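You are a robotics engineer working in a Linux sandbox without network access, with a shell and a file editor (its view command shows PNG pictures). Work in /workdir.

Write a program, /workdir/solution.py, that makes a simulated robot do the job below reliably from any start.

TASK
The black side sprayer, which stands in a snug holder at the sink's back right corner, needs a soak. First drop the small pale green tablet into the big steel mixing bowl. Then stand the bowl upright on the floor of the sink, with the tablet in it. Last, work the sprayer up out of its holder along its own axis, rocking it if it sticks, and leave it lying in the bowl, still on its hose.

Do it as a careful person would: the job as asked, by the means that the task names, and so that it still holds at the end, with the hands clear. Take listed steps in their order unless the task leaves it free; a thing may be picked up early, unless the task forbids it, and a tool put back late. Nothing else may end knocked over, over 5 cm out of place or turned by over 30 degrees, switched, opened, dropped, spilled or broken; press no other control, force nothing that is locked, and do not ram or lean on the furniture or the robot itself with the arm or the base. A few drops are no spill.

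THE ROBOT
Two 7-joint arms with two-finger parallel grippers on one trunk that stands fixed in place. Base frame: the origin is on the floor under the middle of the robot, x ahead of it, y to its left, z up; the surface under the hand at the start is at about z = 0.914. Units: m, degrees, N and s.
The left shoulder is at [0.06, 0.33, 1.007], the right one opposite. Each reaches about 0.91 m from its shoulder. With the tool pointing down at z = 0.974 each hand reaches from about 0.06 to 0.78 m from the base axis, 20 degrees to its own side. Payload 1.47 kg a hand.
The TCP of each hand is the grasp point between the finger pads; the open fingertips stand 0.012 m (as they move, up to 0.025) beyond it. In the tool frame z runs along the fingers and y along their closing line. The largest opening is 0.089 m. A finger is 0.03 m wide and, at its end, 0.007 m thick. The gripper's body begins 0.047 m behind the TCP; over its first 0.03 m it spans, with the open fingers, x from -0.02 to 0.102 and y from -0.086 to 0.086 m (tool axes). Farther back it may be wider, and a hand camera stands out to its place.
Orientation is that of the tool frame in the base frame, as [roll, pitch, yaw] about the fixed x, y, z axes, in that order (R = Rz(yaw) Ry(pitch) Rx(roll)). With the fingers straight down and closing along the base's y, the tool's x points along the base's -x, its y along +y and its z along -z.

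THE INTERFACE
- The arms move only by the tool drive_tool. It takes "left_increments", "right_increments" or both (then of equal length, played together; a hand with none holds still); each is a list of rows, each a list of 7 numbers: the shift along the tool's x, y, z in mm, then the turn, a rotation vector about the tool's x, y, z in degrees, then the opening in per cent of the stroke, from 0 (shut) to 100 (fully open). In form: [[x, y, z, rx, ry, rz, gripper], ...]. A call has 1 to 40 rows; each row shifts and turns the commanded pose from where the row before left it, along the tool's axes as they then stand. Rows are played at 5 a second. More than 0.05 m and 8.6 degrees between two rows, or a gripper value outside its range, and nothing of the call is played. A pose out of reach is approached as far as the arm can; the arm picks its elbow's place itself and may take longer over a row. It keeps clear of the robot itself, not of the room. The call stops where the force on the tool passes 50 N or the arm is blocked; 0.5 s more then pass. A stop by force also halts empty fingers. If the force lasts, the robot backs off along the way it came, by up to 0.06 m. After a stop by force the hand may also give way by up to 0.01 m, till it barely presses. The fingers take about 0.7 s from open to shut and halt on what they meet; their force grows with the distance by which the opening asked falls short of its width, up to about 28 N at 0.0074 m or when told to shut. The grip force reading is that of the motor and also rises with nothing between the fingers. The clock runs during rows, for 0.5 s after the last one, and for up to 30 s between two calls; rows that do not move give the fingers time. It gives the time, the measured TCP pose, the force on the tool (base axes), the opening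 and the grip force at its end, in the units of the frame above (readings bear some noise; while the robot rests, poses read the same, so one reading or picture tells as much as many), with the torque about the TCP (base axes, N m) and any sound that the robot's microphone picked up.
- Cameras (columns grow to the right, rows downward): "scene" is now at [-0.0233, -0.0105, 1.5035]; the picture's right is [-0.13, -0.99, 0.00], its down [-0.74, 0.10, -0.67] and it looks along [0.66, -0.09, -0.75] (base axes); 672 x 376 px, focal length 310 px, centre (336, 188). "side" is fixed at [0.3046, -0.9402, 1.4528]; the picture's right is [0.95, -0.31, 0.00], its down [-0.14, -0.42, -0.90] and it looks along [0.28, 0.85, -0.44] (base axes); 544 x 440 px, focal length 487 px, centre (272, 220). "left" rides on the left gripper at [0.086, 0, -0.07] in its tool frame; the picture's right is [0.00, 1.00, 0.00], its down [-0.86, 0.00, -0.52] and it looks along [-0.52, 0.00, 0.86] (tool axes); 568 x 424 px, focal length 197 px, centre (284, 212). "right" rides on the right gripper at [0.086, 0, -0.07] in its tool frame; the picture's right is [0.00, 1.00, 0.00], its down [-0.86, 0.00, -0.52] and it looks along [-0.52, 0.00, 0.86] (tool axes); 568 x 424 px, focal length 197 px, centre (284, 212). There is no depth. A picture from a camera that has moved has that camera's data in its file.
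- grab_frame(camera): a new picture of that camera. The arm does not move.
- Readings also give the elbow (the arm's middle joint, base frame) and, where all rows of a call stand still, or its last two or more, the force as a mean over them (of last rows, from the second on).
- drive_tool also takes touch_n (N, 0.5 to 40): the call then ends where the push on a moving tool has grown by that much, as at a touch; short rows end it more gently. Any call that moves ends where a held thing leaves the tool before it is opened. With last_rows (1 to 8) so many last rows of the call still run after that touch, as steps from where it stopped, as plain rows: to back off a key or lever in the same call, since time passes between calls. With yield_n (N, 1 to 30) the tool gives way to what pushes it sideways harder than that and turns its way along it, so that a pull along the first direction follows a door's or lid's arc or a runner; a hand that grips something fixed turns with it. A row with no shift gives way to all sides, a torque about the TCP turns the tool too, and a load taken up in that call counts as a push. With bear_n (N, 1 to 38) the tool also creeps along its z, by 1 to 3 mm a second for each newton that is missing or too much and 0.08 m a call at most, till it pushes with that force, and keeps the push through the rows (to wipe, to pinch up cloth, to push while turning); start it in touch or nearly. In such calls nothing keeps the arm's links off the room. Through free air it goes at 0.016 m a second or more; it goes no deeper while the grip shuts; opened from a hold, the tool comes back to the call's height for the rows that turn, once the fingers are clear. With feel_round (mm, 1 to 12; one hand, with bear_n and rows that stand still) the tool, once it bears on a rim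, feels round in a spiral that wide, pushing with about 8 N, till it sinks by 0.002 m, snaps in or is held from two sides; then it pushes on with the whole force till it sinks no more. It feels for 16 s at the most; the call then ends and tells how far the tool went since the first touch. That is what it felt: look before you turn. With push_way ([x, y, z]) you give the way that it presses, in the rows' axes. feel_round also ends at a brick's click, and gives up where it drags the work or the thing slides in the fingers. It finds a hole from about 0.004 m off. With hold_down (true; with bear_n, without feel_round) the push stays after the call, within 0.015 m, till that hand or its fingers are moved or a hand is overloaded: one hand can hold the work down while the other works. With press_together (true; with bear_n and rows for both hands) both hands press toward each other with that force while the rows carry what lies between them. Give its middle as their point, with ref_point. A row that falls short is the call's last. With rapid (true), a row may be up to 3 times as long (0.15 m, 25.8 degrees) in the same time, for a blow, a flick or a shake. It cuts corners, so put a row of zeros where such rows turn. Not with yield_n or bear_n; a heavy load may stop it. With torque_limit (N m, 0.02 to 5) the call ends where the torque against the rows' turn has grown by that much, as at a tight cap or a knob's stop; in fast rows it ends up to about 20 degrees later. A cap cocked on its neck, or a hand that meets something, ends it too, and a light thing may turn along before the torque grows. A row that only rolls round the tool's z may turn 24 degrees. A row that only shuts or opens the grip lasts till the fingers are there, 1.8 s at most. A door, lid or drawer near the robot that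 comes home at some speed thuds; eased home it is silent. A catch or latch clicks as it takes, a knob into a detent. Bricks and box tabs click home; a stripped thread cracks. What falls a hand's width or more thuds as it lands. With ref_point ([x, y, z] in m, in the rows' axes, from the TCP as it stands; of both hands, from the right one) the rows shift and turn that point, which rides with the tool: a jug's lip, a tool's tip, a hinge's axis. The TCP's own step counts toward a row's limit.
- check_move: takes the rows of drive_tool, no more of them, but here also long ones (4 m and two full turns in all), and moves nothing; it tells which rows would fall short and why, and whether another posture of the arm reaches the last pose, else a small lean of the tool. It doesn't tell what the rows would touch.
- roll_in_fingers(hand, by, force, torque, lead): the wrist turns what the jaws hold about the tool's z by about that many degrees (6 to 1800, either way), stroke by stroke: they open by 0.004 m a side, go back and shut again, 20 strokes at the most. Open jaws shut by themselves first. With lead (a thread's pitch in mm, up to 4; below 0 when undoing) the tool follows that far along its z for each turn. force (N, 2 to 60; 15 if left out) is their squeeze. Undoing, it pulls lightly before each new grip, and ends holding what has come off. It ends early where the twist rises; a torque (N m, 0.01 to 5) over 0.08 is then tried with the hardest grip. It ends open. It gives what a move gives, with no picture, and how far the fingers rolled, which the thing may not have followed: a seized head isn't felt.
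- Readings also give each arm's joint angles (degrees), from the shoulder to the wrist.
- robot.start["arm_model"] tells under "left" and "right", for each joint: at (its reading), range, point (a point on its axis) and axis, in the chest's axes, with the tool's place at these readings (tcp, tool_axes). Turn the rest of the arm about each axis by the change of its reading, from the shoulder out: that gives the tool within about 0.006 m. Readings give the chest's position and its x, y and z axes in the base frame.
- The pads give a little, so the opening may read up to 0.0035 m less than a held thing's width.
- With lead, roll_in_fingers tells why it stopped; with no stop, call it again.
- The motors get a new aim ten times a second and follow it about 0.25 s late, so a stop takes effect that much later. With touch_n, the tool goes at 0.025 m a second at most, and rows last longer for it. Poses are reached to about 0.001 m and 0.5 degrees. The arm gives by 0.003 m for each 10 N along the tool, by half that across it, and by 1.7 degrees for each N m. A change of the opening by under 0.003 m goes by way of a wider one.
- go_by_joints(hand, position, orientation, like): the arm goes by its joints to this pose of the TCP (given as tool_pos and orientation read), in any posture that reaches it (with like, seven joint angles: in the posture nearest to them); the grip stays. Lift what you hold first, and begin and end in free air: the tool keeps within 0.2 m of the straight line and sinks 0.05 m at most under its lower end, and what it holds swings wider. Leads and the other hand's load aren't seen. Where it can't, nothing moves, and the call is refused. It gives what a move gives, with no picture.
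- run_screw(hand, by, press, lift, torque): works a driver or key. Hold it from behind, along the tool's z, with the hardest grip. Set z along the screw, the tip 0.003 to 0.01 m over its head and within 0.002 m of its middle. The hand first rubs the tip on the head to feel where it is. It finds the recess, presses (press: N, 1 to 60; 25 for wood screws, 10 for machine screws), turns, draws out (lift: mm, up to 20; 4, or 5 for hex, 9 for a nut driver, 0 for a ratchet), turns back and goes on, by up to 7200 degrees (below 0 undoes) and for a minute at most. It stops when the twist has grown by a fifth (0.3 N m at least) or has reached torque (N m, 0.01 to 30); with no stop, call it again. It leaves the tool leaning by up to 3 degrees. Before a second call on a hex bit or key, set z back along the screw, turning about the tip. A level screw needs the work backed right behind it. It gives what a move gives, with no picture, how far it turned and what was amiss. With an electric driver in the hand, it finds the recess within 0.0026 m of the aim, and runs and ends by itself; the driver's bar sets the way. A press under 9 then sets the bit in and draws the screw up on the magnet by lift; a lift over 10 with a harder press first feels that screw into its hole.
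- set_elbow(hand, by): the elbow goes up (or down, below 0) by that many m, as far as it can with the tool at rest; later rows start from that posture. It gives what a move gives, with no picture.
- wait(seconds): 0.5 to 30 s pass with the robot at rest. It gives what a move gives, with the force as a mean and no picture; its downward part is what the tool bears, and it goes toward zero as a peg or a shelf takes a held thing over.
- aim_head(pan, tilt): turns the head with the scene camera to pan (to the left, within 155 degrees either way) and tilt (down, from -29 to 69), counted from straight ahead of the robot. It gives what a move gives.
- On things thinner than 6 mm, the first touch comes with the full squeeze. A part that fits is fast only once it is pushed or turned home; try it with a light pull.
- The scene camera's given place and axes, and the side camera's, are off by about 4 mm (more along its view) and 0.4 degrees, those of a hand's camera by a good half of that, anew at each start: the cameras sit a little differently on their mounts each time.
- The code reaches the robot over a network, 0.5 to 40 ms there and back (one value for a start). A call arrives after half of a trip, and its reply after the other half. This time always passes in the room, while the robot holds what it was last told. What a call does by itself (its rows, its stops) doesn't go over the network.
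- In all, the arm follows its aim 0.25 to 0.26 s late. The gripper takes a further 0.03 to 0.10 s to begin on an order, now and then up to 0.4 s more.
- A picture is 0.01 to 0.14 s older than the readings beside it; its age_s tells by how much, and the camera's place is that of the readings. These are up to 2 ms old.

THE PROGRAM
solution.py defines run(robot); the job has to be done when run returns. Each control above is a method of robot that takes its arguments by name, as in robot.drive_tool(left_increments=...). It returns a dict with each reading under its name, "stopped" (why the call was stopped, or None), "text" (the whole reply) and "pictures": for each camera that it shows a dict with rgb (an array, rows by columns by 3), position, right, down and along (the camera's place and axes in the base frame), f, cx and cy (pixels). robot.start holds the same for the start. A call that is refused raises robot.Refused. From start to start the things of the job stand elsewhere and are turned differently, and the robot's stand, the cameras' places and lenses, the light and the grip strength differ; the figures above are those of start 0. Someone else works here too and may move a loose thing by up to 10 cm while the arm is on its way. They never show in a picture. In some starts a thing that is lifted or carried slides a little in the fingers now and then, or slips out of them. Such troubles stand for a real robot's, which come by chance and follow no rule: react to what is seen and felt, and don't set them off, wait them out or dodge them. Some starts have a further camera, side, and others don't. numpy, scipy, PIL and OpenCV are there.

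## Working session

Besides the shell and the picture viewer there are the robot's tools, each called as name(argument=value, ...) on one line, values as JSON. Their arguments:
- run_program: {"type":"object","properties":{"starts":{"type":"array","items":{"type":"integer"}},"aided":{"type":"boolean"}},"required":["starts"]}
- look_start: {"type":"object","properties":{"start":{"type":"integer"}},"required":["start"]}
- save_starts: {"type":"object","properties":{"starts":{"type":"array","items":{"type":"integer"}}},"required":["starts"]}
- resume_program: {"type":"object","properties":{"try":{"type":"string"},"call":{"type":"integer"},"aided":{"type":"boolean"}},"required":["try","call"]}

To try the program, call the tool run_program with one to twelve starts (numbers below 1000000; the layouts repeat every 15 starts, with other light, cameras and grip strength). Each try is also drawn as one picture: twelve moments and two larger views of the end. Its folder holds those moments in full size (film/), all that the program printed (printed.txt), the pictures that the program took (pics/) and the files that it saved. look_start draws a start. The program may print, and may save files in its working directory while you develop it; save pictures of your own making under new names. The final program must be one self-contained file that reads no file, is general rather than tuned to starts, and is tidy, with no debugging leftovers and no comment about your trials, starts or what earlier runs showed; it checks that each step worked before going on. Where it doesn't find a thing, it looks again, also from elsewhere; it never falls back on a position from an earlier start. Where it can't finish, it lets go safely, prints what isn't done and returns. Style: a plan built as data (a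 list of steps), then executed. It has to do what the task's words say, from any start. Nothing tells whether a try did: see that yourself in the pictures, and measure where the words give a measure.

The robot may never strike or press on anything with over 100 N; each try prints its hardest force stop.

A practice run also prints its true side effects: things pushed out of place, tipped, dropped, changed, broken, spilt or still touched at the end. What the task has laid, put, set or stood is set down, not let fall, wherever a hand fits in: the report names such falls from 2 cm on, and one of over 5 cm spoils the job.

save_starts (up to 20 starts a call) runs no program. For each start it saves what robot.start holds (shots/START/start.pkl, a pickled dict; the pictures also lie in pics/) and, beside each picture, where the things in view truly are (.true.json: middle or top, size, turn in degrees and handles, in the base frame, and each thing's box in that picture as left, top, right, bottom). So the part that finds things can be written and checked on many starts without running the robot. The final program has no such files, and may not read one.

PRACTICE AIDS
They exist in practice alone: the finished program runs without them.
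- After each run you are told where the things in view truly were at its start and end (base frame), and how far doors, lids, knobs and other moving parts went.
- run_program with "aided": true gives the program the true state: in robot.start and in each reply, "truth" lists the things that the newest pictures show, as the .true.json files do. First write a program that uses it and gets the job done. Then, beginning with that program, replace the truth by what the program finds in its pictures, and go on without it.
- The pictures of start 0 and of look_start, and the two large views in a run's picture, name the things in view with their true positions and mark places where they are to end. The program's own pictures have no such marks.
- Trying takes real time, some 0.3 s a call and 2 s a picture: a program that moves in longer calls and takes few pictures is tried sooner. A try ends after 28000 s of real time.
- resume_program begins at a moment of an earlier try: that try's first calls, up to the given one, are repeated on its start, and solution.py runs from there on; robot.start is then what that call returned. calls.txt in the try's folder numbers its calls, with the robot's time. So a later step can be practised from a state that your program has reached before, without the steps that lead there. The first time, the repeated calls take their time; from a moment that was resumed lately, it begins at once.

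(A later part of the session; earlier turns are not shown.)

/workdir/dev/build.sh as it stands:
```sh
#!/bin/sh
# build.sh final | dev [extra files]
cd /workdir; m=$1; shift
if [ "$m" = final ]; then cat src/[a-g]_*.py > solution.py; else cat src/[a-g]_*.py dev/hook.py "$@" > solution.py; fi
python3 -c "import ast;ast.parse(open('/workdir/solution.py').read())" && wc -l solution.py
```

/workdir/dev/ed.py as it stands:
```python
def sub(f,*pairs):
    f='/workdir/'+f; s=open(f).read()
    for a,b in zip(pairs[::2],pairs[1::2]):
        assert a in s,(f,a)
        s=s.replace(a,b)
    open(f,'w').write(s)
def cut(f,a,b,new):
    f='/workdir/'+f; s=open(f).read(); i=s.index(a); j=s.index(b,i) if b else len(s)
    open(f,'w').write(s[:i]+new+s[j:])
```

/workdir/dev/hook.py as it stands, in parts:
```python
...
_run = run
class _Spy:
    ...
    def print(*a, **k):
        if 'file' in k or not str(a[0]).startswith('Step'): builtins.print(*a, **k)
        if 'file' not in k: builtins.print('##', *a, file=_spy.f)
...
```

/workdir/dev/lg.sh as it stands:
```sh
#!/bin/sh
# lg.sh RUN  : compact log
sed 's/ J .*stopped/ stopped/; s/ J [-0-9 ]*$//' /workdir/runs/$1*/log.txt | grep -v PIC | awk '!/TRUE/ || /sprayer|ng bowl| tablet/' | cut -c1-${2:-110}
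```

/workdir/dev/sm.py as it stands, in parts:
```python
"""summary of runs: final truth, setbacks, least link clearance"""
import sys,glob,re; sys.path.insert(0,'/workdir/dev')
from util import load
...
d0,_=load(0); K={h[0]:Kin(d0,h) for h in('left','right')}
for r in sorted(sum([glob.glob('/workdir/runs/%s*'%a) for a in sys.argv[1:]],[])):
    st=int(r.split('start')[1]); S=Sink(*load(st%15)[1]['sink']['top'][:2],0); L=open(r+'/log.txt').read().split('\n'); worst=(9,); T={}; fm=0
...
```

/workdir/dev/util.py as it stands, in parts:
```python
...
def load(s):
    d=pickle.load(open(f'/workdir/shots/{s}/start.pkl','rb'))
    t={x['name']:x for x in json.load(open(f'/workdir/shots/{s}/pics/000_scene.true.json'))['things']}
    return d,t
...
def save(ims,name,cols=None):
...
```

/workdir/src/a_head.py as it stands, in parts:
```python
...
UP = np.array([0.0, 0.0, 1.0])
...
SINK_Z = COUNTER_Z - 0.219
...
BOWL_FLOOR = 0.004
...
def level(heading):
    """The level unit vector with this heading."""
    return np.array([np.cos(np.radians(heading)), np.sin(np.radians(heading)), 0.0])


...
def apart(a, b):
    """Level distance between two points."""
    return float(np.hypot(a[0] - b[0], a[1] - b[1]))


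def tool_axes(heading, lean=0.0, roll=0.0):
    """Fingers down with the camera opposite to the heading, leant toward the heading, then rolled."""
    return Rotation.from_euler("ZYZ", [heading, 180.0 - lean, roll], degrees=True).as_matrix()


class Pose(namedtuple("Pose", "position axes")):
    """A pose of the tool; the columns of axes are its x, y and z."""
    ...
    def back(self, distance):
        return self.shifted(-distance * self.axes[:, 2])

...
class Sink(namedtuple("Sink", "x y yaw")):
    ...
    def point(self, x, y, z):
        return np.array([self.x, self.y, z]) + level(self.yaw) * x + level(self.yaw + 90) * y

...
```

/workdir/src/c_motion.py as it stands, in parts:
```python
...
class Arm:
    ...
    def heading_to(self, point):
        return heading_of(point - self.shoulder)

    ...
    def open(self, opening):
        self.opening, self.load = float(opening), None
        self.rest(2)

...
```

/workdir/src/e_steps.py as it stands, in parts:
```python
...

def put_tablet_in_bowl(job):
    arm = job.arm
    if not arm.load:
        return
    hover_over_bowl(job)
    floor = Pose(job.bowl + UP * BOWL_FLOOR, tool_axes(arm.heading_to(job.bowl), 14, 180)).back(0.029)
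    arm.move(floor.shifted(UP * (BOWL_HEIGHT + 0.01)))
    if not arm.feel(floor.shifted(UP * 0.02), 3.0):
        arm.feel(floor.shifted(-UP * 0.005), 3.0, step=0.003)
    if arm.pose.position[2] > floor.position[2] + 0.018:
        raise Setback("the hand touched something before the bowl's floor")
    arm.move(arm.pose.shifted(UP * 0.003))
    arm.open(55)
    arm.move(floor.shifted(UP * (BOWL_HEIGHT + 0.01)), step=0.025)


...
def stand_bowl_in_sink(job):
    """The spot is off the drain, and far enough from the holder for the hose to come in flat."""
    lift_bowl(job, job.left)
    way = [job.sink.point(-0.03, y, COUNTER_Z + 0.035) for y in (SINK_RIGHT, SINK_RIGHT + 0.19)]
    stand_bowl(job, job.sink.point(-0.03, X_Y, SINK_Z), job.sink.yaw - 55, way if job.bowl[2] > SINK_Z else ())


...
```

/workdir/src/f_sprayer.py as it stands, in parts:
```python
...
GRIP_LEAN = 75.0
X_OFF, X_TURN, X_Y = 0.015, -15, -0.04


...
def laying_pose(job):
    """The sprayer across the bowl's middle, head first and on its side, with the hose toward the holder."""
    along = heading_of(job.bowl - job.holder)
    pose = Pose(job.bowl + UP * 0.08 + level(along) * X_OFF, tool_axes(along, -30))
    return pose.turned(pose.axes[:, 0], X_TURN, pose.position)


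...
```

View /workdir/v.png

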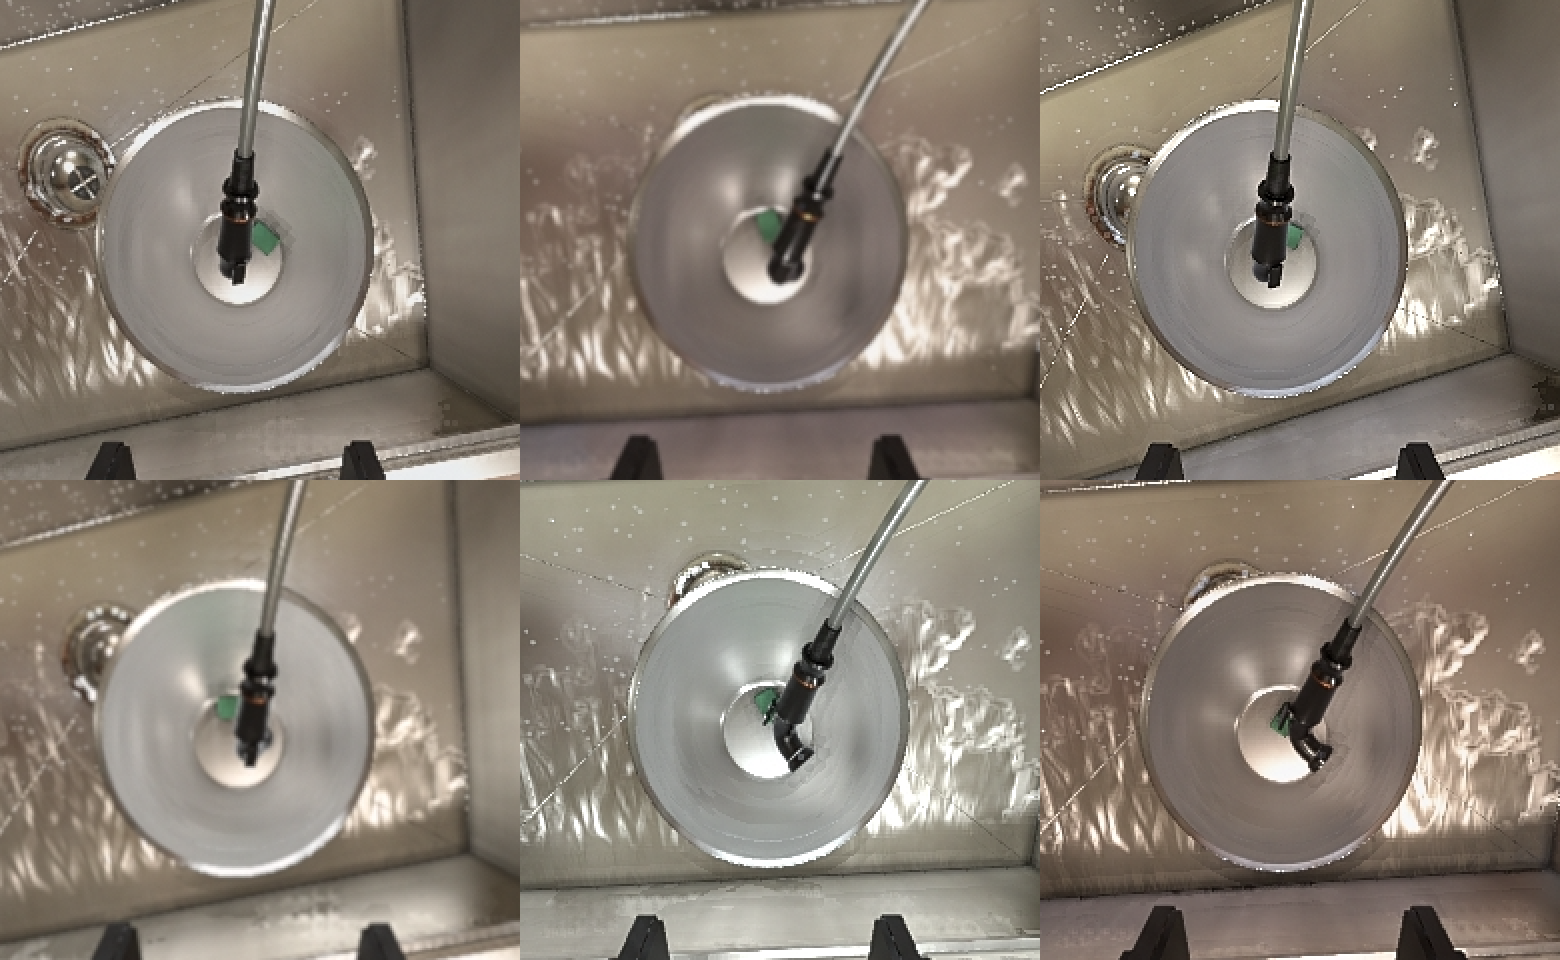

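```bash
cd /workdir && python3 - <<'E'
import sys; sys.path.insert(0,'dev')
from util import *
L=[list(np.round(load(s)[1]['steel mixing bowl']['centre'][:2],3)) for s in range(15)]
open('dev/layout.py','w').write('''
_LAY=%s
def _layout(robot):
    t={x['name']:x for x in robot.start['truth']}; k=t['steel mixing bowl']['centre']
    return int(np.argmin([apart(k,p) for p in _LAY]))
'''%[[float(a) for a in p] for p in L])
for s in range(15):
    t=load(s)[1]; print(s,t['sink']['top'][:2],t['steel mixing bowl']['centre'][:2],[v['centre'][:2] for k,v in t.items() if 'tablet' in k])
E
cat > dev/x3.py <<'E'
def _dev_run(robot):
    global X_OFF,X_TURN,X_Y
    tab={2:(0.01,-18,0.0),5:(0.01,-18,0.05),6:(0.01,-18,0.10),8:(0.02,-22,0.05),9:(0.0,-22,0.05),10:(0.01,-26,0.0)}
    X_OFF,X_TURN,X_Y=tab[_layout(robot)]; print(X_OFF,X_TURN,X_Y)
    _run(robot)
E
sh dev/build.sh dev dev/layout.py dev/x3.py
```

```text
0 [0.64, 0.45] [0.554, -0.243] [[0.602, -0.494]]
1 [0.49, 0.45] [0.555, -0.159] [[0.369, -0.507]]
2 [0.59, 0.35] [0.637, -0.218] [[0.441, -0.655]]
3 [0.49, 0.55] [0.558, -0.216] [[0.292, -0.349]]
4 [0.64, 0.5] [0.605, -0.297] [[0.391, -0.514]]
5 [0.64, 0.4] [0.62, -0.125] [[0.477, -0.645]]
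6 [0.64, 0.45] [0.722, -0.254] [[0.415, -0.583]]
7 [0.64, 0.35] [0.48, -0.19] [[0.434, -0.382]]
8 [0.59, 0.4] [0.51, -0.141] [[0.513, -0.635]]
9 [0.59, 0.45] [0.632, -0.31] [[0.379, -0.392]]
10 [0.64, 0.4] [0.514, -0.169] [[0.676, -0.563]]
11 [0.64, 0.4] [0.752, -0.236] [[0.604, -0.566]]
12 [0.64, 0.35] [0.624, -0.272] [[0.394, -0.583]]
13 [0.49, 0.35] [0.596, -0.212] [[0.377, -0.365]]
14 [0.59, 0.4] [0.547, -0.177] [[0.473, -0.449]]
1031 solution.py
```

run_program(starts=[2,5,6,8,9,10], aided=true)

```text
start 2: the program ran to its end; ended at 187 s after 97 calls; force stops 0; side effects: none; picture: runs/013_start2/film.png
truly, at the start (base frame, m): dishwasher tablet middle [0.441, -0.655, 0.921], turned 69.0 degrees; steel mixing bowl middle [0.637, -0.218, 0.976], turned 140.0 degrees; sink top [0.59, 0.35, 0.695], turned -90.0 degrees; side sprayer middle [0.867, 0.039, 0.999], turned -90.0 degrees; sprayer trigger middle [0.831, 0.031, 1.032], slid to -0.0 (shut 0.0, open 0.005)
truly, at the end (base frame, m): dishwasher tablet middle [0.6, 0.347, 0.706], turned 37.0 degrees; steel mixing bowl middle [0.568, 0.353, 0.757], turned 129.0 degrees; sink top [0.59, 0.35, 0.695], turned -90.0 degrees; side sprayer middle [0.584, 0.324, 0.757], turned 63.0 degrees
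truly, parts that move: sprayer trigger slides from 0 (shut) to 5 (open) mm: -0 at the start, -0 to -0 on the way, -0 at the end; dishwasher start button slides from 0 (shut) to 3 (open) mm: -0 at the start, -0 to -0 on the way, -0 at the end; cloth drawer slides from 0 (shut) to 380 (open) mm: 0 at the start, 0 to 0 on the way, 0 at the end; dishwasher power button slides from 0 (shut) to 3 (open) mm: -0 at the start, -0 to -0 on the way, -0 at the end; tap temperature dial turns from 0 (shut) to 75 (open) degrees: 0 at the start, 0 to 0 on the way, 0 at the end; tap lever turns from 0 (shut) to 56 (open) degrees: 0 at the start, 0 to 0 on the way, 0 at the end; soap pump slides from 0 (shut) to 14 (open) mm: -0 at the start, -0 to -0 on the way, -0 at the end
0.01 -18 0.0
The sprayer lies in the bowl in the sink, with the tablet.

start 5: the program ran to its end; ended at 189 s after 100 calls; force stops 0; side effects: none; picture: runs/013_start5/film.png
truly, at the start (base frame, m): dishwasher tablet middle [0.477, -0.645, 0.921], turned 20.0 degrees; steel mixing bowl middle [0.62, -0.125, 0.976], turned -178.0 degrees; sink top [0.64, 0.4, 0.695], turned -90.0 degrees; side sprayer middle [0.917, 0.089, 0.999], turned -90.0 degrees
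truly, at the end (base frame, m): dishwasher tablet middle [0.632, 0.441, 0.706], turned 89.0 degrees; steel mixing bowl middle [0.62, 0.449, 0.757], turned 162.0 degrees; sink top [0.64, 0.4, 0.695], turned -90.0 degrees; side sprayer middle [0.631, 0.419, 0.757], turned 55.0 degrees
truly, parts that move: sprayer trigger slides from 0 (shut) to 5 (open) mm: -0 at the start, -0 to -0 on the way, -0 at the end; dishwasher power button slides from 0 (shut) to 3 (open) mm: -0 at the start, -0 to -0 on the way, -0 at the end; dishwasher start button slides from 0 (shut) to 3 (open) mm: -0 at the start, -0 to -0 on the way, -0 at the end; cloth drawer slides from 0 (shut) to 380 (open) mm: 0 at the start, 0 to 0 on the way, 0 at the end; tap temperature dial turns from 0 (shut) to 75 (open) degrees: 0 at the start, 0 to 0 on the way, 0 at the end; soap pump slides from 0 (shut) to 14 (open) mm: -0 at the start, -0 to -0 on the way, -0 at the end; tap lever turns from 0 (shut) to 56 (open) degrees: 0 at the start, 0 to 0 on the way, 0 at the end
0.01 -18 0.05
The sprayer lies in the bowl in the sink, with the tablet.

start 6: the program ran to its end; ended at 212 s after 115 calls; force stops 0; side effects: none; picture: runs/013_start6/film.png
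truly, at the start (base frame, m): dishwasher tablet middle [0.415, -0.583, 0.921], turned -49.0 degrees; steel mixing bowl middle [0.722, -0.254, 0.976], turned -36.0 degrees; sink top [0.64, 0.45, 0.695], turned -90.0 degrees; side sprayer middle [0.917, 0.139, 0.999], turned -90.0 degrees
truly, at the end (base frame, m): dishwasher tablet middle [0.612, 0.538, 0.706], turned 8.0 degrees; steel mixing bowl middle [0.613, 0.544, 0.757], turned -34.0 degrees; sink top [0.64, 0.45, 0.695], turned -90.0 degrees; side sprayer middle [0.633, 0.517, 0.764], turned 42.0 degrees
truly, parts that move: sprayer trigger slides from 0 (shut) to 5 (open) mm: -0 at the start, -0 to -0 on the way, -0 at the end; cloth drawer slides from 0 (shut) to 380 (open) mm: 0 at the start, 0 to 0 on the way, 0 at the end; dishwasher power button slides from 0 (shut) to 3 (open) mm: -0 at the start, -0 to -0 on the way, -0 at the end; soap pump slides from 0 (shut) to 14 (open) mm: -0 at the start, -0 to -0 on the way, -0 at the end; tap lever turns from 0 (shut) to 56 (open) degrees: 0 at the start, 0 to 0 on the way, 0 at the end; tap temperature dial turns from 0 (shut) to 75 (open) degrees: 0 at the start, 0 to 0 on the way, 0 at the end
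0.01 -18 0.1
The sprayer lies in the bowl in the sink, with the tablet.

start 8: the program ran to its end; ended at 181 s after 97 calls; force stops 0; side effects: none; picture: runs/013_start8/film.png
truly, at the start (base frame, m): dishwasher tablet middle [0.513, -0.635, 0.921], turned 174.0 degrees; steel mixing bowl middle [0.51, -0.141, 0.976], turned -4.0 degrees; sink top [0.59, 0.4, 0.695], turned -90.0 degrees; side sprayer middle [0.867, 0.089, 0.999], turned -90.0 degrees
truly, at the end (base frame, m): dishwasher tablet middle [0.604, 0.423, 0.706], turned -139.0 degrees; steel mixing bowl middle [0.569, 0.437, 0.757], turned -14.0 degrees; sink top [0.59, 0.4, 0.695], turned -90.0 degrees; side sprayer middle [0.575, 0.414, 0.755], turned 60.0 degrees
truly, parts that move: sprayer trigger slides from 0 (shut) to 5 (open) mm: -0 at the start, -0 to -0 on the way, -0 at the end; cloth drawer slides from 0 (shut) to 380 (open) mm: 0 at the start, 0 to 0 on the way, 0 at the end; tap temperature dial turns from 0 (shut) to 75 (open) degrees: 0 at the start, 0 to 0 on the way, 0 at the end; tap lever turns from 0 (shut) to 56 (open) degrees: 0 at the start, 0 to 0 on the way, 0 at the end; soap pump slides from 0 (shut) to 14 (open) mm: -0 at the start, -0 to -0 on the way, -0 at the end
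0.02 -22 0.05
The sprayer lies in the bowl in the sink, with the tablet.

start 9: the program ran to its end; ended at 208 s after 112 calls; force stops 0; side effects: none; picture: runs/013_start9/film.png
truly, at the start (base frame, m): dishwasher tablet middle [0.379, -0.392, 0.921], turned -157.0 degrees; steel mixing bowl middle [0.632, -0.31, 0.976], turned -13.0 degrees; sink top [0.59, 0.45, 0.695], turned -90.0 degrees; side sprayer middle [0.867, 0.139, 0.999], turned -90.0 degrees
truly, at the end (base frame, m): dishwasher tablet middle [0.602, 0.473, 0.706], turned -108.0 degrees; steel mixing bowl middle [0.568, 0.489, 0.757], turned 0.0 degrees; sink top [0.59, 0.45, 0.695], turned -90.0 degrees; side sprayer middle [0.591, 0.455, 0.759], turned 59.0 degrees; sponge middle [0.485, -0.74, 0.93]
truly, parts that move: dishwasher start button slides from 0 (shut) to 3 (open) mm: -0 at the start, -0 to -0 on the way, -0 at the end; dishwasher power button slides from 0 (shut) to 3 (open) mm: -0 at the start, -0 to -0 on the way, -0 at the end; sprayer trigger slides from 0 (shut) to 5 (open) mm: -0 at the start, -0 to -0 on the way, -0 at the end; tap temperature dial turns from 0 (shut) to 75 (open) degrees: 0 at the start, 0 to 0 on the way, 0 at the end; soap pump slides from 0 (shut) to 14 (open) mm: -0 at the start, -0 to -0 on the way, -0 at the end; tap lever turns from 0 (shut) to 56 (open) degrees: 0 at the start, 0 to 0 on the way, 0 at the end
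0.0 -22 0.05
The sprayer lies in the bowl in the sink, with the tablet.

start 10: the program ran to its end; ended at 184 s after 100 calls; force stops 0; side effects: none; picture: runs/013_start10/film.png
truly, at the start (base frame, m): dishwasher tablet middle [0.676, -0.563, 0.921], turned -157.0 degrees; steel mixing bowl middle [0.514, -0.169, 0.976], turned 71.0 degrees; sink top [0.64, 0.4, 0.695], turned -90.0 degrees; side sprayer middle [0.917, 0.089, 0.999], turned -90.0 degrees
truly, at the end (base frame, m): dishwasher tablet middle [0.614, 0.395, 0.706], turned -81.0 degrees; steel mixing bowl middle [0.603, 0.396, 0.757], turned 65.0 degrees; sink top [0.64, 0.4, 0.695], turned -90.0 degrees; side sprayer middle [0.622, 0.365, 0.758], turned 65.0 degrees
truly, parts that move: dishwasher power button slides from 0 (shut) to 3 (open) mm: -0 at the start, -0 to -0 on the way, -0 at the end; sprayer trigger slides from 0 (shut) to 5 (open) mm: -0 at the start, -0 to -0 on the way, -0 at the end; dishwasher start button slides from 0 (shut) to 3 (open) mm: -0 at the start, -0 to -0 on the way, -0 at the end; tap temperature dial turns from 0 (shut) to 75 (open) degrees: 0 at the start, 0 to 0 on the way, 0 at the end; tap lever turns from 0 (shut) to 56 (open) degrees: 0 at the start, 0 to 0 on the way, 0 at the end; soap pump slides from 0 (shut) to 14 (open) mm: -0 at the start, -0 to -0 on the way, -0 at the end; right sink door turns from 0 (shut) to 120 (open) degrees: 0 at the start, 0 to 0 on the way, 0 at the end
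0.01 -26 0.0
The sprayer lies in the bowl in the sink, with the tablet.
```

```bash
cd /workdir && python3 dev/sm.py 013; cat > dev/ends.py <<'E'
import sys,glob; sys.path.insert(0,'/workdir/dev')
from util import *
ims=[]
for r in sorted(sum([glob.glob('/workdir/runs/%s*'%a) for a in sys.argv[1:]],[])):
    f=sorted(glob.glob(r+'/pics/*_left.png'))[-1]
    im=cv2.resize(np.array(Image.open(f).convert('RGB'))[20:260,164:404],None,fx=1.3,fy=1.3); cv2.putText(im,r.split('/')[-1],(3,14),0,0.5,(255,255,0)); ims.append(im)
save(ims,'v.png',min(4,len(ims)) if len(ims)!=6 else 3)
E
python3 dev/ends.py 013; sh dev/lg.sh 013_start8 120 | tail -28
```

```text
013_start10 spr r 0.036 z 0.758 yaw 65.0 tilt 119; bowl tilt 0 | link 0.089 cab pt 17 call 24 | Fmax 5 | leant 0 | setbacks 0 | sounds 0
013_start2 spr r 0.033 z 0.757 yaw 63.0 tilt 118; bowl tilt 0 | link 0.085 cab pt 17 call 10 | Fmax 5 | leant 0 | setbacks 0 | sounds 0
013_start5 spr r 0.032 z 0.757 yaw 55.0 tilt 118; bowl tilt 0 | link 0.11 cab pt 17 call 41 | Fmax 8 | leant 0 | setbacks 0 | sounds 0
013_start6 spr r 0.034 z 0.764 yaw 42.0 tilt 115; bowl tilt 0 | link 0.07 cab pt 17 call 31 | Fmax 6 | leant 0 | setbacks 0 | sounds 0
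013_start8 spr r 0.024 z 0.755 yaw 60.0 tilt 116; bowl tilt 0 | link 0.143 counter pt 11 call 54 | Fmax 8 | leant 0 | setbacks 0 | sounds 0
013_start9 spr r 0.041 z 0.759 yaw 59.0 tilt 120; bowl tilt 0 | link 0.075 cab pt 17 call 10 | Fmax 5 | leant 0 | setbacks 0 | sounds 0
      TRUE sprayer [0.546, 0.446, 0.873] yaw 27.0 tilt 97 [0.822, 0.925]
    find_bowl [0.567 0.435 0.695] 0.76
86 156.7 l d 556 449 876 | 158 -30 -51 F 4.5 -6.0 0.0 T -0.02 -0.05 0.16 w36.0
      TRUE sprayer [0.544, 0.445, 0.863] yaw 28.0 tilt 98 [0.81, 0.916]
87 161.8 l dt 558 448 813 | 158 -30 -51 F 2.2 -3.1 -0.4 T -0.05 -0.05 0.07 w36.0 stopped in row 23 (left hand): the forc
      TRUE sprayer [0.548, 0.442, 0.803] yaw 28.0 tilt 105 [0.741, 0.865]
88 163.7 l dt 560 445 800 | 158 -31 -51 F 2.3 -3.6 -0.1 T -0.03 -0.05 0.04 w36.0 stopped in row 7 (left hand): the force
      TRUE sprayer [0.55, 0.439, 0.789] yaw 28.0 tilt 107 [0.725, 0.854]
89 165.4 l dt 563 442 789 | 158 -31 -51 F 2.5 -2.8 0.1 T -0.05 -0.06 0.03 w36.0 stopped in row 6 (left hand): the force 
      TRUE sprayer [0.553, 0.436, 0.779] yaw 28.0 tilt 108 [0.713, 0.844]
90 166.8 l dt 564 441 784 | 158 -32 -51 F 2.1 -2.8 1.0 T -0.08 -0.03 0.03 w36.0 stopped in row 4 (left hand): the force 
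      TRUE ng bowl [0.569, 0.437, 0.757] yaw -13.0 tilt 0 [0.695, 0.82]
      TRUE sprayer [0.555, 0.435, 0.775] yaw 28.0 tilt 108 [0.709, 0.841]
91 168.1 l dt 566 439 781 | 158 -32 -51 F 2.4 -2.5 0.5 T -0.06 -0.06 0.03 w36.0 stopped in row 4 (left hand): the force 
      TRUE  tablet [0.566, 0.432, 0.706] yaw -168.0 tilt 0 [0.699, 0.714]
      TRUE ng bowl [0.569, 0.437, 0.757] yaw -14.0 tilt 0 [0.695, 0.82]
      TRUE sprayer [0.556, 0.433, 0.771] yaw 27.0 tilt 108 [0.705, 0.837]
92 169.8 l d 564 440 780 | 158 -32 -51 F 0.3 -0.1 -0.1 T -0.01 0.04 0.00 w62.6
      TRUE  tablet [0.604, 0.423, 0.706] yaw -139.0 tilt 0 [0.699, 0.714]
      TRUE sprayer [0.575, 0.414, 0.755] yaw 60.0 tilt 116 [0.679, 0.832]
93 173.9 l d 502 502 1114 | 158 -32 -51 F 0.0 -0.5 -0.5 T 0.03 -0.02 0.02 w62.6
94 177.4 l d 501 435 1114 | 180 -14 14 F 0.2 -0.4 0.3 T -0.01 -0.02 0.00 w62.6
    find_bowl [0.569 0.433 0.695] 0.61
    sprayer_lies_in True
## Step: take the hands clear
96 179.2 l g 342 397 1249 | -180 -0 13 F -0.3 -0.2 0.1 T 0.00 -0.05 0.02 w62.6
97 180.8 l g 250 549 1249 | -180 0 49 F 0.4 -1.0 -0.2 T -0.02 -0.01 0.01 w62.6
## The sprayer lies in the bowl in the sink, with the tablet.
```

View /workdir/v.png

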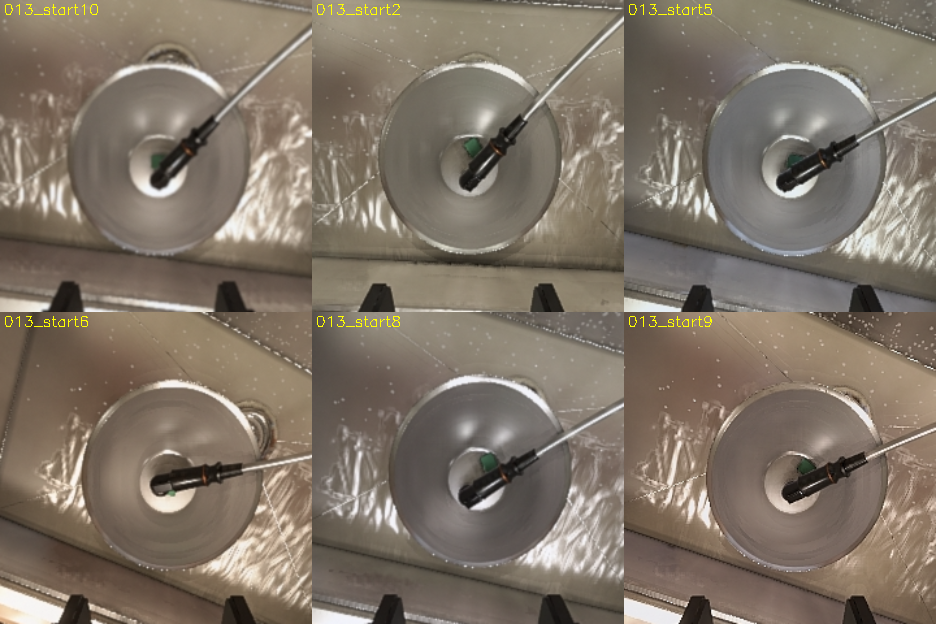

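```bash
cd /workdir && python3 - <<'E'
exec(open('dev/ed.py').read())
sub('src/f_sprayer.py',"X_OFF, X_TURN, X_Y = 0.015, -15, -0.04\n","","level(along) * X_OFF","level(along) * 0.02","pose.axes[:, 0], X_TURN,","pose.axes[:, 0], -22,")
sub('src/e_steps.py',"job.sink.point(-0.03, X_Y, SINK_Z)","job.sink.point(-0.03, 0.04, SINK_Z)",
'''    floor = Pose(job.bowl + UP * BOWL_FLOOR, tool_axes(arm.heading_to(job.bowl), 14, 180)).back(0.029)
''','''    heading = arm.heading_to(job.bowl)
    floor = Pose(job.bowl + UP * BOWL_FLOOR + level(heading) * 0.024, tool_axes(heading, 20, 180)).back(0.029)
''',
'''def put_tablet_in_bowl(job):
''','''def put_tablet_in_bowl(job):
    """Set it down beside the middle of the bowl's floor, which the sprayer's head will need."""
''')
E
sh dev/build.sh dev
```

```text
1022 solution.py
```

run_program(starts=[14,60,61,63,64,67,71,72,73,77], aided=true)

```text
start 14: the program ran to its end; ended at 180 s after 98 calls; force stops 0; side effects: none; picture: runs/014_start14/film.png
truly, at the start (base frame, m): dishwasher tablet middle [0.473, -0.449, 0.921], turned 94.0 degrees; steel mixing bowl middle [0.547, -0.177, 0.976], turned 127.0 degrees; sink top [0.59, 0.4, 0.695], turned -90.0 degrees; side sprayer middle [0.867, 0.089, 0.999], turned -90.0 degrees
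truly, at the end (base frame, m): dishwasher tablet middle [0.583, 0.432, 0.706], turned 91.0 degrees; steel mixing bowl middle [0.56, 0.428, 0.757], turned 116.0 degrees; sink top [0.59, 0.4, 0.695], turned -90.0 degrees; side sprayer middle [0.576, 0.405, 0.756], turned 65.0 degrees
truly, parts that move: sprayer trigger slides from 0 (shut) to 5 (open) mm: -0 at the start, -0 to 3.2 on the way, -0 at the end; tap temperature dial turns from 0 (shut) to 75 (open) degrees: 0 at the start, 0 to 0 on the way, 0 at the end; soap pump slides from 0 (shut) to 14 (open) mm: -0 at the start, -0 to -0 on the way, -0 at the end; tap lever turns from 0 (shut) to 56 (open) degrees: 0 at the start, 0 to 0 on the way, 0 at the end
The sprayer lies in the bowl in the sink, with the tablet.

start 60: the program ran to its end; ended at 186 s after 103 calls; force stops 0; side effects: none; picture: runs/014_start60/film.png
truly, at the start (base frame, m): dishwasher tablet middle [0.602, -0.494, 0.921], turned -158.0 degrees; steel mixing bowl middle [0.554, -0.243, 0.976], turned -42.0 degrees; sink top [0.64, 0.45, 0.695], turned -90.0 degrees; side sprayer middle [0.917, 0.139, 0.999], turned -90.0 degrees
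truly, at the end (base frame, m): dishwasher tablet middle [0.648, 0.476, 0.706], turned -170.0 degrees; steel mixing bowl middle [0.619, 0.483, 0.757], turned -44.0 degrees; sink top [0.64, 0.45, 0.695], turned -90.0 degrees; side sprayer middle [0.637, 0.451, 0.758], turned 63.0 degrees
truly, parts that move: tap temperature dial turns from 0 (shut) to 75 (open) degrees: 0 at the start, 0 to 0 on the way, 0 at the end; tap lever turns from 0 (shut) to 56 (open) degrees: 0 at the start, 0 to 0 on the way, 0 at the end; soap pump slides from 0 (shut) to 14 (open) mm: -0 at the start, -0 to -0 on the way, -0 at the end; sprayer trigger slides from 0 (shut) to 5 (open) mm: -0 at the start, -0 to -0 on the way, -0 at the end
The sprayer lies in the bowl in the sink, with the tablet.

start 61: the program ran to its end; ended at 177 s after 101 calls; force stops 0; side effects: none; picture: runs/014_start61/film.png
truly, at the start (base frame, m): dishwasher tablet middle [0.369, -0.507, 0.921], turned 42.0 degrees; steel mixing bowl middle [0.555, -0.159, 0.976], turned -41.0 degrees; sink top [0.49, 0.45, 0.695], turned -90.0 degrees; side sprayer middle [0.767, 0.139, 0.999], turned -90.0 degrees; sprayer trigger middle [0.731, 0.131, 1.032], slid to -0.0 (shut 0.0, open 0.005); arrow card middle [0.735, -0.138, 1.402], turned 180.0 degrees
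truly, at the end (base frame, m): dishwasher tablet middle [0.498, 0.46, 0.706], turned 94.0 degrees; steel mixing bowl middle [0.465, 0.477, 0.757], turned -46.0 degrees; sink top [0.49, 0.45, 0.695], turned -90.0 degrees; side sprayer middle [0.487, 0.449, 0.758], turned 62.0 degrees; sponge middle [0.385, -0.74, 0.93]
truly, parts that move: sprayer trigger slides from 0 (shut) to 5 (open) mm: -0 at the start, -0 to -0 on the way, -0 at the end; tap temperature dial turns from 0 (shut) to 75 (open) degrees: 0 at the start, 0 to 0 on the way, 0 at the end; tap lever turns from 0 (shut) to 56 (open) degrees: 0 at the start, 0 to 0 on the way, 0 at the end; soap pump slides from 0 (shut) to 14 (open) mm: -0 at the start, -0 to -0 on the way, -0 at the end
The sprayer lies in the bowl in the sink, with the tablet.

start 63: the program ran to its end; ended at 184 s after 101 calls; force stops 0; side effects: none; picture: runs/014_start63/film.png
truly, at the start (base frame, m): dishwasher tablet middle [0.292, -0.349, 0.921], turned 48.0 degrees; steel mixing bowl middle [0.558, -0.216, 0.976], turned -8.0 degrees; sink top [0.49, 0.55, 0.695], turned -90.0 degrees; side sprayer middle [0.767, 0.239, 0.999], turned -90.0 degrees; sprayer trigger middle [0.731, 0.231, 1.032], slid to -0.0 (shut 0.0, open 0.005)
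truly, at the end (base frame, m): dishwasher tablet middle [0.488, 0.583, 0.706], turned 100.0 degrees; steel mixing bowl middle [0.464, 0.584, 0.757], turned -12.0 degrees; sink top [0.49, 0.55, 0.695], turned -90.0 degrees; side sprayer middle [0.486, 0.553, 0.759], turned 60.0 degrees; sponge middle [0.385, -0.64, 0.93]
truly, parts that move: sprayer trigger slides from 0 (shut) to 5 (open) mm: -0 at the start, -0 to -0 on the way, -0 at the end; tap temperature dial turns from 0 (shut) to 75 (open) degrees: 0 at the start, 0 to 0 on the way, 0 at the end; tap lever turns from 0 (shut) to 56 (open) degrees: 0 at the start, 0 to 0 on the way, 0 at the end; soap pump slides from 0 (shut) to 14 (open) mm: -0 at the start, -0 to -0 on the way, -0 at the end
The sprayer lies in the bowl in the sink, with the tablet.

start 64: the program ran to its end; ended at 212 s after 114 calls; force stops 0; side effects: none; picture: runs/014_start64/film.png
truly, at the start (base frame, m): dishwasher tablet middle [0.391, -0.514, 0.921], turned 120.0 degrees; steel mixing bowl middle [0.605, -0.297, 0.976], turned -100.0 degrees; sink top [0.64, 0.5, 0.695], turned -90.0 degrees; side sprayer middle [0.918, 0.189, 0.999], turned -90.0 degrees
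truly, at the end (base frame, m): dishwasher tablet middle [0.626, 0.536, 0.706], turned -167.0 degrees; steel mixing bowl middle [0.596, 0.533, 0.757], turned -91.0 degrees; sink top [0.64, 0.5, 0.695], turned -90.0 degrees; side sprayer middle [0.612, 0.503, 0.758], turned 63.0 degrees
truly, parts that move: dishwasher start button slides from 0 (shut) to 3 (open) mm: -0 at the start, -0 to -0 on the way, -0 at the end; cloth drawer slides from 0 (shut) to 380 (open) mm: 0 at the start, 0 to 0 on the way, 0 at the end; sprayer trigger slides from 0 (shut) to 5 (open) mm: -0 at the start, -0 to -0 on the way, -0 at the end; soap pump slides from 0 (shut) to 14 (open) mm: -0 at the start, -0 to -0 on the way, -0 at the end; tap lever turns from 0 (shut) to 56 (open) degrees: 0 at the start, 0 to 0 on the way, 0 at the end; tap temperature dial turns from 0 (shut) to 75 (open) degrees: 0 at the start, 0 to 0 on the way, 0 at the end
The sprayer lies in the bowl in the sink, with the tablet.

start 67: the program ran to its end; ended at 275 s after 169 calls; force stops 0; side effects: none; picture: runs/014_start67/film.png
truly, at the start (base frame, m): dishwasher tablet middle [0.434, -0.382, 0.921], turned 168.0 degrees; steel mixing bowl middle [0.48, -0.19, 0.976], turned -167.0 degrees; sink top [0.64, 0.35, 0.695], turned -90.0 degrees; side sprayer middle [0.917, 0.039, 0.999], turned -90.0 degrees
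truly, at the end (base frame, m): dishwasher tablet middle [0.64, 0.395, 0.706], turned -70.0 degrees; steel mixing bowl middle [0.609, 0.382, 0.757], turned -168.0 degrees; sink top [0.64, 0.35, 0.695], turned -90.0 degrees; side sprayer middle [0.917, 0.039, 0.999], turned -90.0 degrees
truly, parts that move: sprayer trigger slides from 0 (shut) to 5 (open) mm: -0 at the start, -0 to -0 on the way, -0 at the end; tap temperature dial turns from 0 (shut) to 75 (open) degrees: 0 at the start, 0 to 0 on the way, 0 at the end; soap pump slides from 0 (shut) to 14 (open) mm: -0 at the start, -0 to -0 on the way, -0 at the end; tap lever turns from 0 (shut) to 56 (open) degrees: 0 at the start, 0 to 0 on the way, 0 at the end
Setback: the hand touched something on its way to the sprayer
Setback: the hand touched something on its way to the sprayer
Setback: the hand touched something on its way to the sprayer
Setback: the hand touched something on its way to the sprayer
Setback: the hand touched something on its way to the sprayer
Not done: lay the sprayer in the bowl

start 71: the program ran to its end; ended at 212 s after 114 calls; force stops 0; side effects: none; picture: runs/014_start71/film.png
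truly, at the start (base frame, m): dishwasher tablet middle [0.604, -0.566, 0.921], turned 164.0 degrees; steel mixing bowl middle [0.752, -0.236, 0.976], turned -131.0 degrees; sink top [0.64, 0.4, 0.695], turned -90.0 degrees; side sprayer middle [0.917, 0.089, 0.999], turned -90.0 degrees
truly, at the end (base frame, m): dishwasher tablet middle [0.632, 0.413, 0.706], turned -136.0 degrees; steel mixing bowl middle [0.611, 0.417, 0.757], turned -127.0 degrees; sink top [0.64, 0.4, 0.695], turned -90.0 degrees; side sprayer middle [0.628, 0.391, 0.757], turned 64.0 degrees
truly, parts that move: sprayer trigger slides from 0 (shut) to 5 (open) mm: -0 at the start, -0 to -0 on the way, -0 at the end; dishwasher start button slides from 0 (shut) to 3 (open) mm: -0 at the start, -0 to -0 on the way, -0 at the end; dishwasher power button slides from 0 (shut) to 3 (open) mm: -0 at the start, -0 to -0 on the way, -0 at the end; tap temperature dial turns from 0 (shut) to 75 (open) degrees: 0 at the start, 0 to 0 on the way, 0 at the end; tap lever turns from 0 (shut) to 56 (open) degrees: 0 at the start, 0 to 0 on the way, 0 at the end; soap pump slides from 0 (shut) to 14 (open) mm: -0 at the start, -0 to -0 on the way, -0 at the end
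The sprayer lies in the bowl in the sink, with the tablet.

start 72: the program ran to its end; ended at 312 s after 180 calls; force stops 0; side effects: none; picture: runs/014_start72/film.png
truly, at the start (base frame, m): dishwasher tablet middle [0.394, -0.583, 0.921], turned 158.0 degrees; steel mixing bowl middle [0.624, -0.272, 0.976], turned 7.0 degrees; sink top [0.64, 0.35, 0.695], turned -90.0 degrees; side sprayer middle [0.917, 0.039, 0.999], turned -90.0 degrees
truly, at the end (base frame, m): dishwasher tablet middle [0.638, 0.385, 0.706], turned -172.0 degrees; steel mixing bowl middle [0.613, 0.38, 0.757], turned 9.0 degrees; sink top [0.64, 0.35, 0.695], turned -90.0 degrees; side sprayer middle [0.62, 0.358, 0.755], turned 60.0 degrees
truly, parts that move: sprayer trigger slides from 0 (shut) to 5 (open) mm: -0 at the start, -0 to -0 on the way, -0 at the end; dishwasher power button slides from 0 (shut) to 3 (open) mm: -0 at the start, -0 to -0 on the way, -0 at the end; dishwasher start button slides from 0 (shut) to 3 (open) mm: -0 at the start, -0 to -0 on the way, -0 at the end; tap temperature dial turns from 0 (shut) to 75 (open) degrees: 0 at the start, 0 to 0 on the way, 0 at the end; soap pump slides from 0 (shut) to 14 (open) mm: -0 at the start, -0 to -0 on the way, -0 at the end; tap lever turns from 0 (shut) to 56 (open) degrees: 0 at the start, 0 to 0 on the way, 0 at the end
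Setback: the hand touched something on its way to the sprayer
Setback: the hand touched something on its way to the sprayer
Setback: the hand touched something on its way to the sprayer
The sprayer lies in the bowl in the sink, with the tablet.

start 73: the program ran to its end; ended at 133 s after 84 calls; force stops 0; side effects: none; picture: runs/014_start73/film.png
truly, at the start (base frame, m): dishwasher tablet middle [0.377, -0.365, 0.921], turned -137.0 degrees; steel mixing bowl middle [0.596, -0.212, 0.976], turned 79.0 degrees; sink top [0.49, 0.35, 0.695], turned -90.0 degrees; side sprayer middle [0.767, 0.039, 0.999], turned -90.0 degrees; arrow card middle [0.735, -0.238, 1.402], turned 180.0 degrees
truly, at the end (base frame, m): dishwasher tablet middle [0.704, -0.217, 0.925], turned -76.0 degrees; steel mixing bowl middle [0.682, -0.217, 0.976], turned 78.0 degrees; sink top [0.49, 0.35, 0.695], turned -90.0 degrees; side sprayer middle [0.767, 0.039, 0.999], turned -90.0 degrees
truly, parts that move: sprayer trigger slides from 0 (shut) to 5 (open) mm: -0 at the start, -0 to -0 on the way, -0 at the end; dishwasher power button slides from 0 (shut) to 3 (open) mm: -0 at the start, -0 to -0 on the way, -0 at the end; dishwasher start button slides from 0 (shut) to 3 (open) mm: -0 at the start, -0 to -0 on the way, -0 at the end
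Setback: there is no room for the hand
Setback: there is no room for the hand
Setback: there is no room for the hand
Setback: there is no room for the hand
Setback: there is no room for the hand
Not done: stand the bowl in the sink; lay the sprayer in the bowl

start 77: the program ran to its end; ended at 185 s after 100 calls; force stops 0; side effects: none; picture: runs/014_start77/film.png
truly, at the start (base frame, m): dishwasher tablet middle [0.441, -0.655, 0.921], turned 69.0 degrees; steel mixing bowl middle [0.637, -0.218, 0.976], turned 140.0 degrees; sink top [0.59, 0.35, 0.695], turned -90.0 degrees; side sprayer middle [0.867, 0.039, 0.999], turned -90.0 degrees
truly, at the end (base frame, m): dishwasher tablet middle [0.597, 0.389, 0.706], turned 82.0 degrees; steel mixing bowl middle [0.574, 0.386, 0.757], turned 129.0 degrees; sink top [0.59, 0.35, 0.695], turned -90.0 degrees; side sprayer middle [0.582, 0.347, 0.758], turned 62.0 degrees
truly, parts that move: sprayer trigger slides from 0 (shut) to 5 (open) mm: -0 at the start, -0 to -0 on the way, -0 at the end; cloth drawer slides from 0 (shut) to 380 (open) mm: 0 at the start, 0 to 0 on the way, 0 at the end; tap temperature dial turns from 0 (shut) to 75 (open) degrees: 0 at the start, 0 to 0 on the way, 0 at the end; tap lever turns from 0 (shut) to 56 (open) degrees: 0 at the start, 0 to 0 on the way, 0 at the end; soap pump slides from 0 (shut) to 14 (open) mm: -0 at the start, -0 to -0 on the way, -0 at the end
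The sprayer lies in the bowl in the sink, with the tablet.
```

```bash
cd /workdir && python3 dev/sm.py 014; grep -v PIC runs/014_start67/log.txt | grep -B9 -m1 Setback | cut -c1-230; echo; grep -v PIC runs/014_start73/log.txt | grep -n "ng bowl\|find_bowl\|Setback\|##" | head -20; sh dev/lg.sh 014_start14 120 | tail -26
```

```text
014_start14 spr r 0.028 z 0.756 yaw 65.0 tilt 117; bowl tilt 0 | link 0.142 counter pt 11 call 53 | Fmax 6 | leant 0 | setbacks 0 | sounds 1
014_start60 spr r 0.037 z 0.758 yaw 63.0 tilt 118; bowl tilt 0 | link 0.131 cab pt 17 call 22 | Fmax 5 | leant 0 | setbacks 0 | sounds 0
014_start61 spr r 0.036 z 0.758 yaw 62.0 tilt 118; bowl tilt 0 | link 0.068 cab pt 17 call 39 | Fmax 6 | leant 0 | setbacks 0 | sounds 0
014_start63 spr r 0.038 z 0.759 yaw 60.0 tilt 119; bowl tilt 0 | link 0.08 cab pt 17 call 39 | Fmax 7 | leant 0 | setbacks 0 | sounds 0
014_start64 spr r 0.034 z 0.758 yaw 63.0 tilt 118; bowl tilt 0 | link 0.122 cab pt 17 call 10 | Fmax 6 | leant 0 | setbacks 0 | sounds 0
014_start67 spr r 0.461 z 0.999 yaw -90.0 tilt 0; bowl tilt 0 | link 0.105 counter pt 7 call 115 | Fmax 4 | leant 12 | setbacks 5 | sounds 0
014_start71 spr r 0.031 z 0.757 yaw 64.0 tilt 118; bowl tilt 0 | link 0.077 cab pt 17 call 33 | Fmax 6 | leant 0 | setbacks 0 | sounds 0
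014_start72 spr r 0.023 z 0.755 yaw 60.0 tilt 116; bowl tilt 0 | link 0.076 counter pt 7 call 151 | Fmax 5 | leant 5 | setbacks 3 | sounds 0
014_start73 spr r 0.270 z 0.999 yaw -90.0 tilt 0; bowl tilt 0 | link 0.083 cab pt 17 call 40 | Fmax 2 | leant 0 | setbacks 5 | sounds 0
014_start77 spr r 0.040 z 0.758 yaw 62.0 tilt 118; bowl tilt 0 | link 0.076 cab pt 17 call 10 | Fmax 5 | leant 0 | setbacks 0 | sounds 0
63 114.4 l g 758 33 1090 | 180 75 180 F 0.0 -0.1 0.9 T -0.03 0.01 0.01 w48.8 J -4 31 40 89 -114 39 -73
      TRUE vase [0.929, -0.163, 1.442] yaw -94.0 tilt 0 [1.333, 1.551]
      TRUE ow card [0.885, -0.238, 1.402] yaw 180.0 tilt 90 [1.339, 1.465]
64 115.5 l d 758 32 1090 | 180 75 180 F -1.4 0.2 0.5 T 0.02 0.02 0.04 w66.9 J -4 31 40 89 -114 39 -73
65 117.2 l d 778 81 1023 | 180 75 180 F 0.8 0.6 0.3 T 0.00 -0.02 -0.02 w66.9 J -6 34 36 92 -127 36 -61
67 118.8 l d 835 32 1011 | -178 75 -179 F -0.3 0.1 -0.1 T -0.04 -0.01 0.01 w66.9 J 3 50 35 71 -123 37 -72
    find_standing_sprayer [0.909 0.028 0.914] 0.66
69 120.6 l d 857 46 1009 | 179 75 160 F 0.0 0.3 0.7 T 0.00 0.00 -0.02 w66.9 J -4 59 37 57 -131 8 -80
70 123.6 l dt 906 31 998 | 178 74 159 F -0.2 0.3 -0.6 T 0.04 0.01 0.03 w66.9 J 6 80 46 28 -90 8 -135 the left forearm leant on something, up to 30 N stops so far: 1 stopped in row 12 (left hand): the arm was blocked (forearm on so
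## Setback: the hand touched something on its way to the sprayer

2:      TRUE ng bowl [0.596, -0.212, 0.976] yaw 79.0 tilt 0 [0.914, 1.039]
6:## Step: find the sink and the bowl
12:    find_bowl [ 0.603 -0.215  0.914] 0.72
13:    find_bowl [0.384 0.095 0.695] 0.41
16:      TRUE ng bowl [0.657, -0.216, 0.976] yaw 78.0 tilt 0 [0.914, 1.039]
19:      TRUE ng bowl [0.657, -0.216, 0.977] yaw 78.0 tilt 0 [0.914, 1.039]
20:    find_bowl [ 0.655 -0.221  0.914] 0.72
22:      TRUE ng bowl [0.682, -0.217, 0.976] yaw 78.0 tilt 0 [0.914, 1.039]
23:    find_bowl [ 0.689 -0.219  0.914] 0.75
40:## Step: drop the tablet into the bowl
64:    find_bowl [ 0.689 -0.219  0.914] 0.75
77:    find_bowl [ 0.689 -0.219  0.914] 0.75
80:## Step: stand the bowl in the sink
83:## Setback: there is no room for the hand
84:## Step: find the sink and the bowl
86:    find_bowl [ 0.687 -0.215  0.914] 0.72
87:    find_bowl [0.384 0.095 0.695] 0.41
90:    find_bowl [ 0.689 -0.219  0.914] 0.71
93:## Step: stand the bowl in the sink
96:## Setback: there is no room for the hand
      TRUE sprayer [0.537, 0.444, 0.89] yaw 31.0 tilt 106 [0.827, 0.953]
    find_bowl [0.558 0.428 0.695] 0.64
86 154.6 l d 544 443 876 | 158 -30 -49 F 1.6 -2.8 -0.6 T 0.06 0.06 0.02 w35.2
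      TRUE sprayer [0.536, 0.445, 0.882] yaw 30.0 tilt 106 [0.819, 0.945]
87 159.8 l dt 549 440 814 | 158 -30 -49 F 2.6 -3.1 -1.2 T 0.04 0.02 0.02 w35.2 stopped in row 23 (left hand): the force 
      TRUE sprayer [0.541, 0.442, 0.82] yaw 30.0 tilt 106 [0.756, 0.883]
88 161.9 l dt 551 436 797 | 158 -30 -49 F 3.7 -2.4 0.5 T 0.01 0.04 0.02 w35.2 stopped in row 8 (left hand): the force on
      TRUE sprayer [0.542, 0.438, 0.803] yaw 30.0 tilt 107 [0.738, 0.867]
89 163.7 l dt 552 433 787 | 158 -30 -49 F 3.1 -2.1 0.0 T 0.01 0.05 -0.02 w35.8 stopped in row 6 (left hand): the force o
      TRUE sprayer [0.544, 0.435, 0.792] yaw 29.0 tilt 107 [0.727, 0.857]
90 165.1 l dt 554 432 780 | 158 -31 -50 F 3.3 -2.7 0.5 T 0.00 0.01 0.04 w35.8 stopped in row 5 (left hand): the force on
      TRUE sprayer [0.546, 0.434, 0.785] yaw 29.0 tilt 107 [0.72, 0.85]
91 166.6 l dt 555 430 773 | 158 -31 -50 F 3.0 -4.2 2.0 T -0.02 0.00 0.05 w35.8 stopped in row 5 (left hand): the force o
      TRUE sprayer [0.547, 0.432, 0.779] yaw 29.0 tilt 108 [0.713, 0.844]
92 167.9 l dt 556 429 770 | 158 -31 -50 F 3.0 -2.4 0.7 T 0.00 0.02 0.02 w35.8 stopped in row 4 (left hand): the force on
      TRUE sprayer [0.548, 0.431, 0.776] yaw 28.0 tilt 108 [0.71, 0.842]
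93 169.4 l d 556 429 771 | 158 -31 -50 F -1.5 -0.5 0.3 T 0.00 -0.01 0.02 w61.5
      TRUE sprayer [0.576, 0.405, 0.756] yaw 65.0 tilt 117 [0.679, 0.834]
94 173.5 l d 492 498 1114 | 158 -31 -50 F -1.1 -0.5 -0.4 T 0.00 0.01 0.02 w61.5
95 176.8 l d 493 426 1113 | 180 -13 13 F -1.1 -1.0 0.8 T -0.01 0.01 -0.01 w61.5
    find_bowl [0.56  0.426 0.695] 0.59
    sprayer_lies_in True
## Step: take the hands clear
97 178.6 l g 343 392 1250 | -180 -0 12 F -0.2 0.2 0.7 T -0.03 -0.01 0.01 w61.5
98 179.9 l g 250 549 1249 | 180 -0 49 F 0.7 -0.3 -0.3 T 0.05 -0.05 0.00 w61.5
## The sprayer lies in the bowl in the sink, with the tablet.
```

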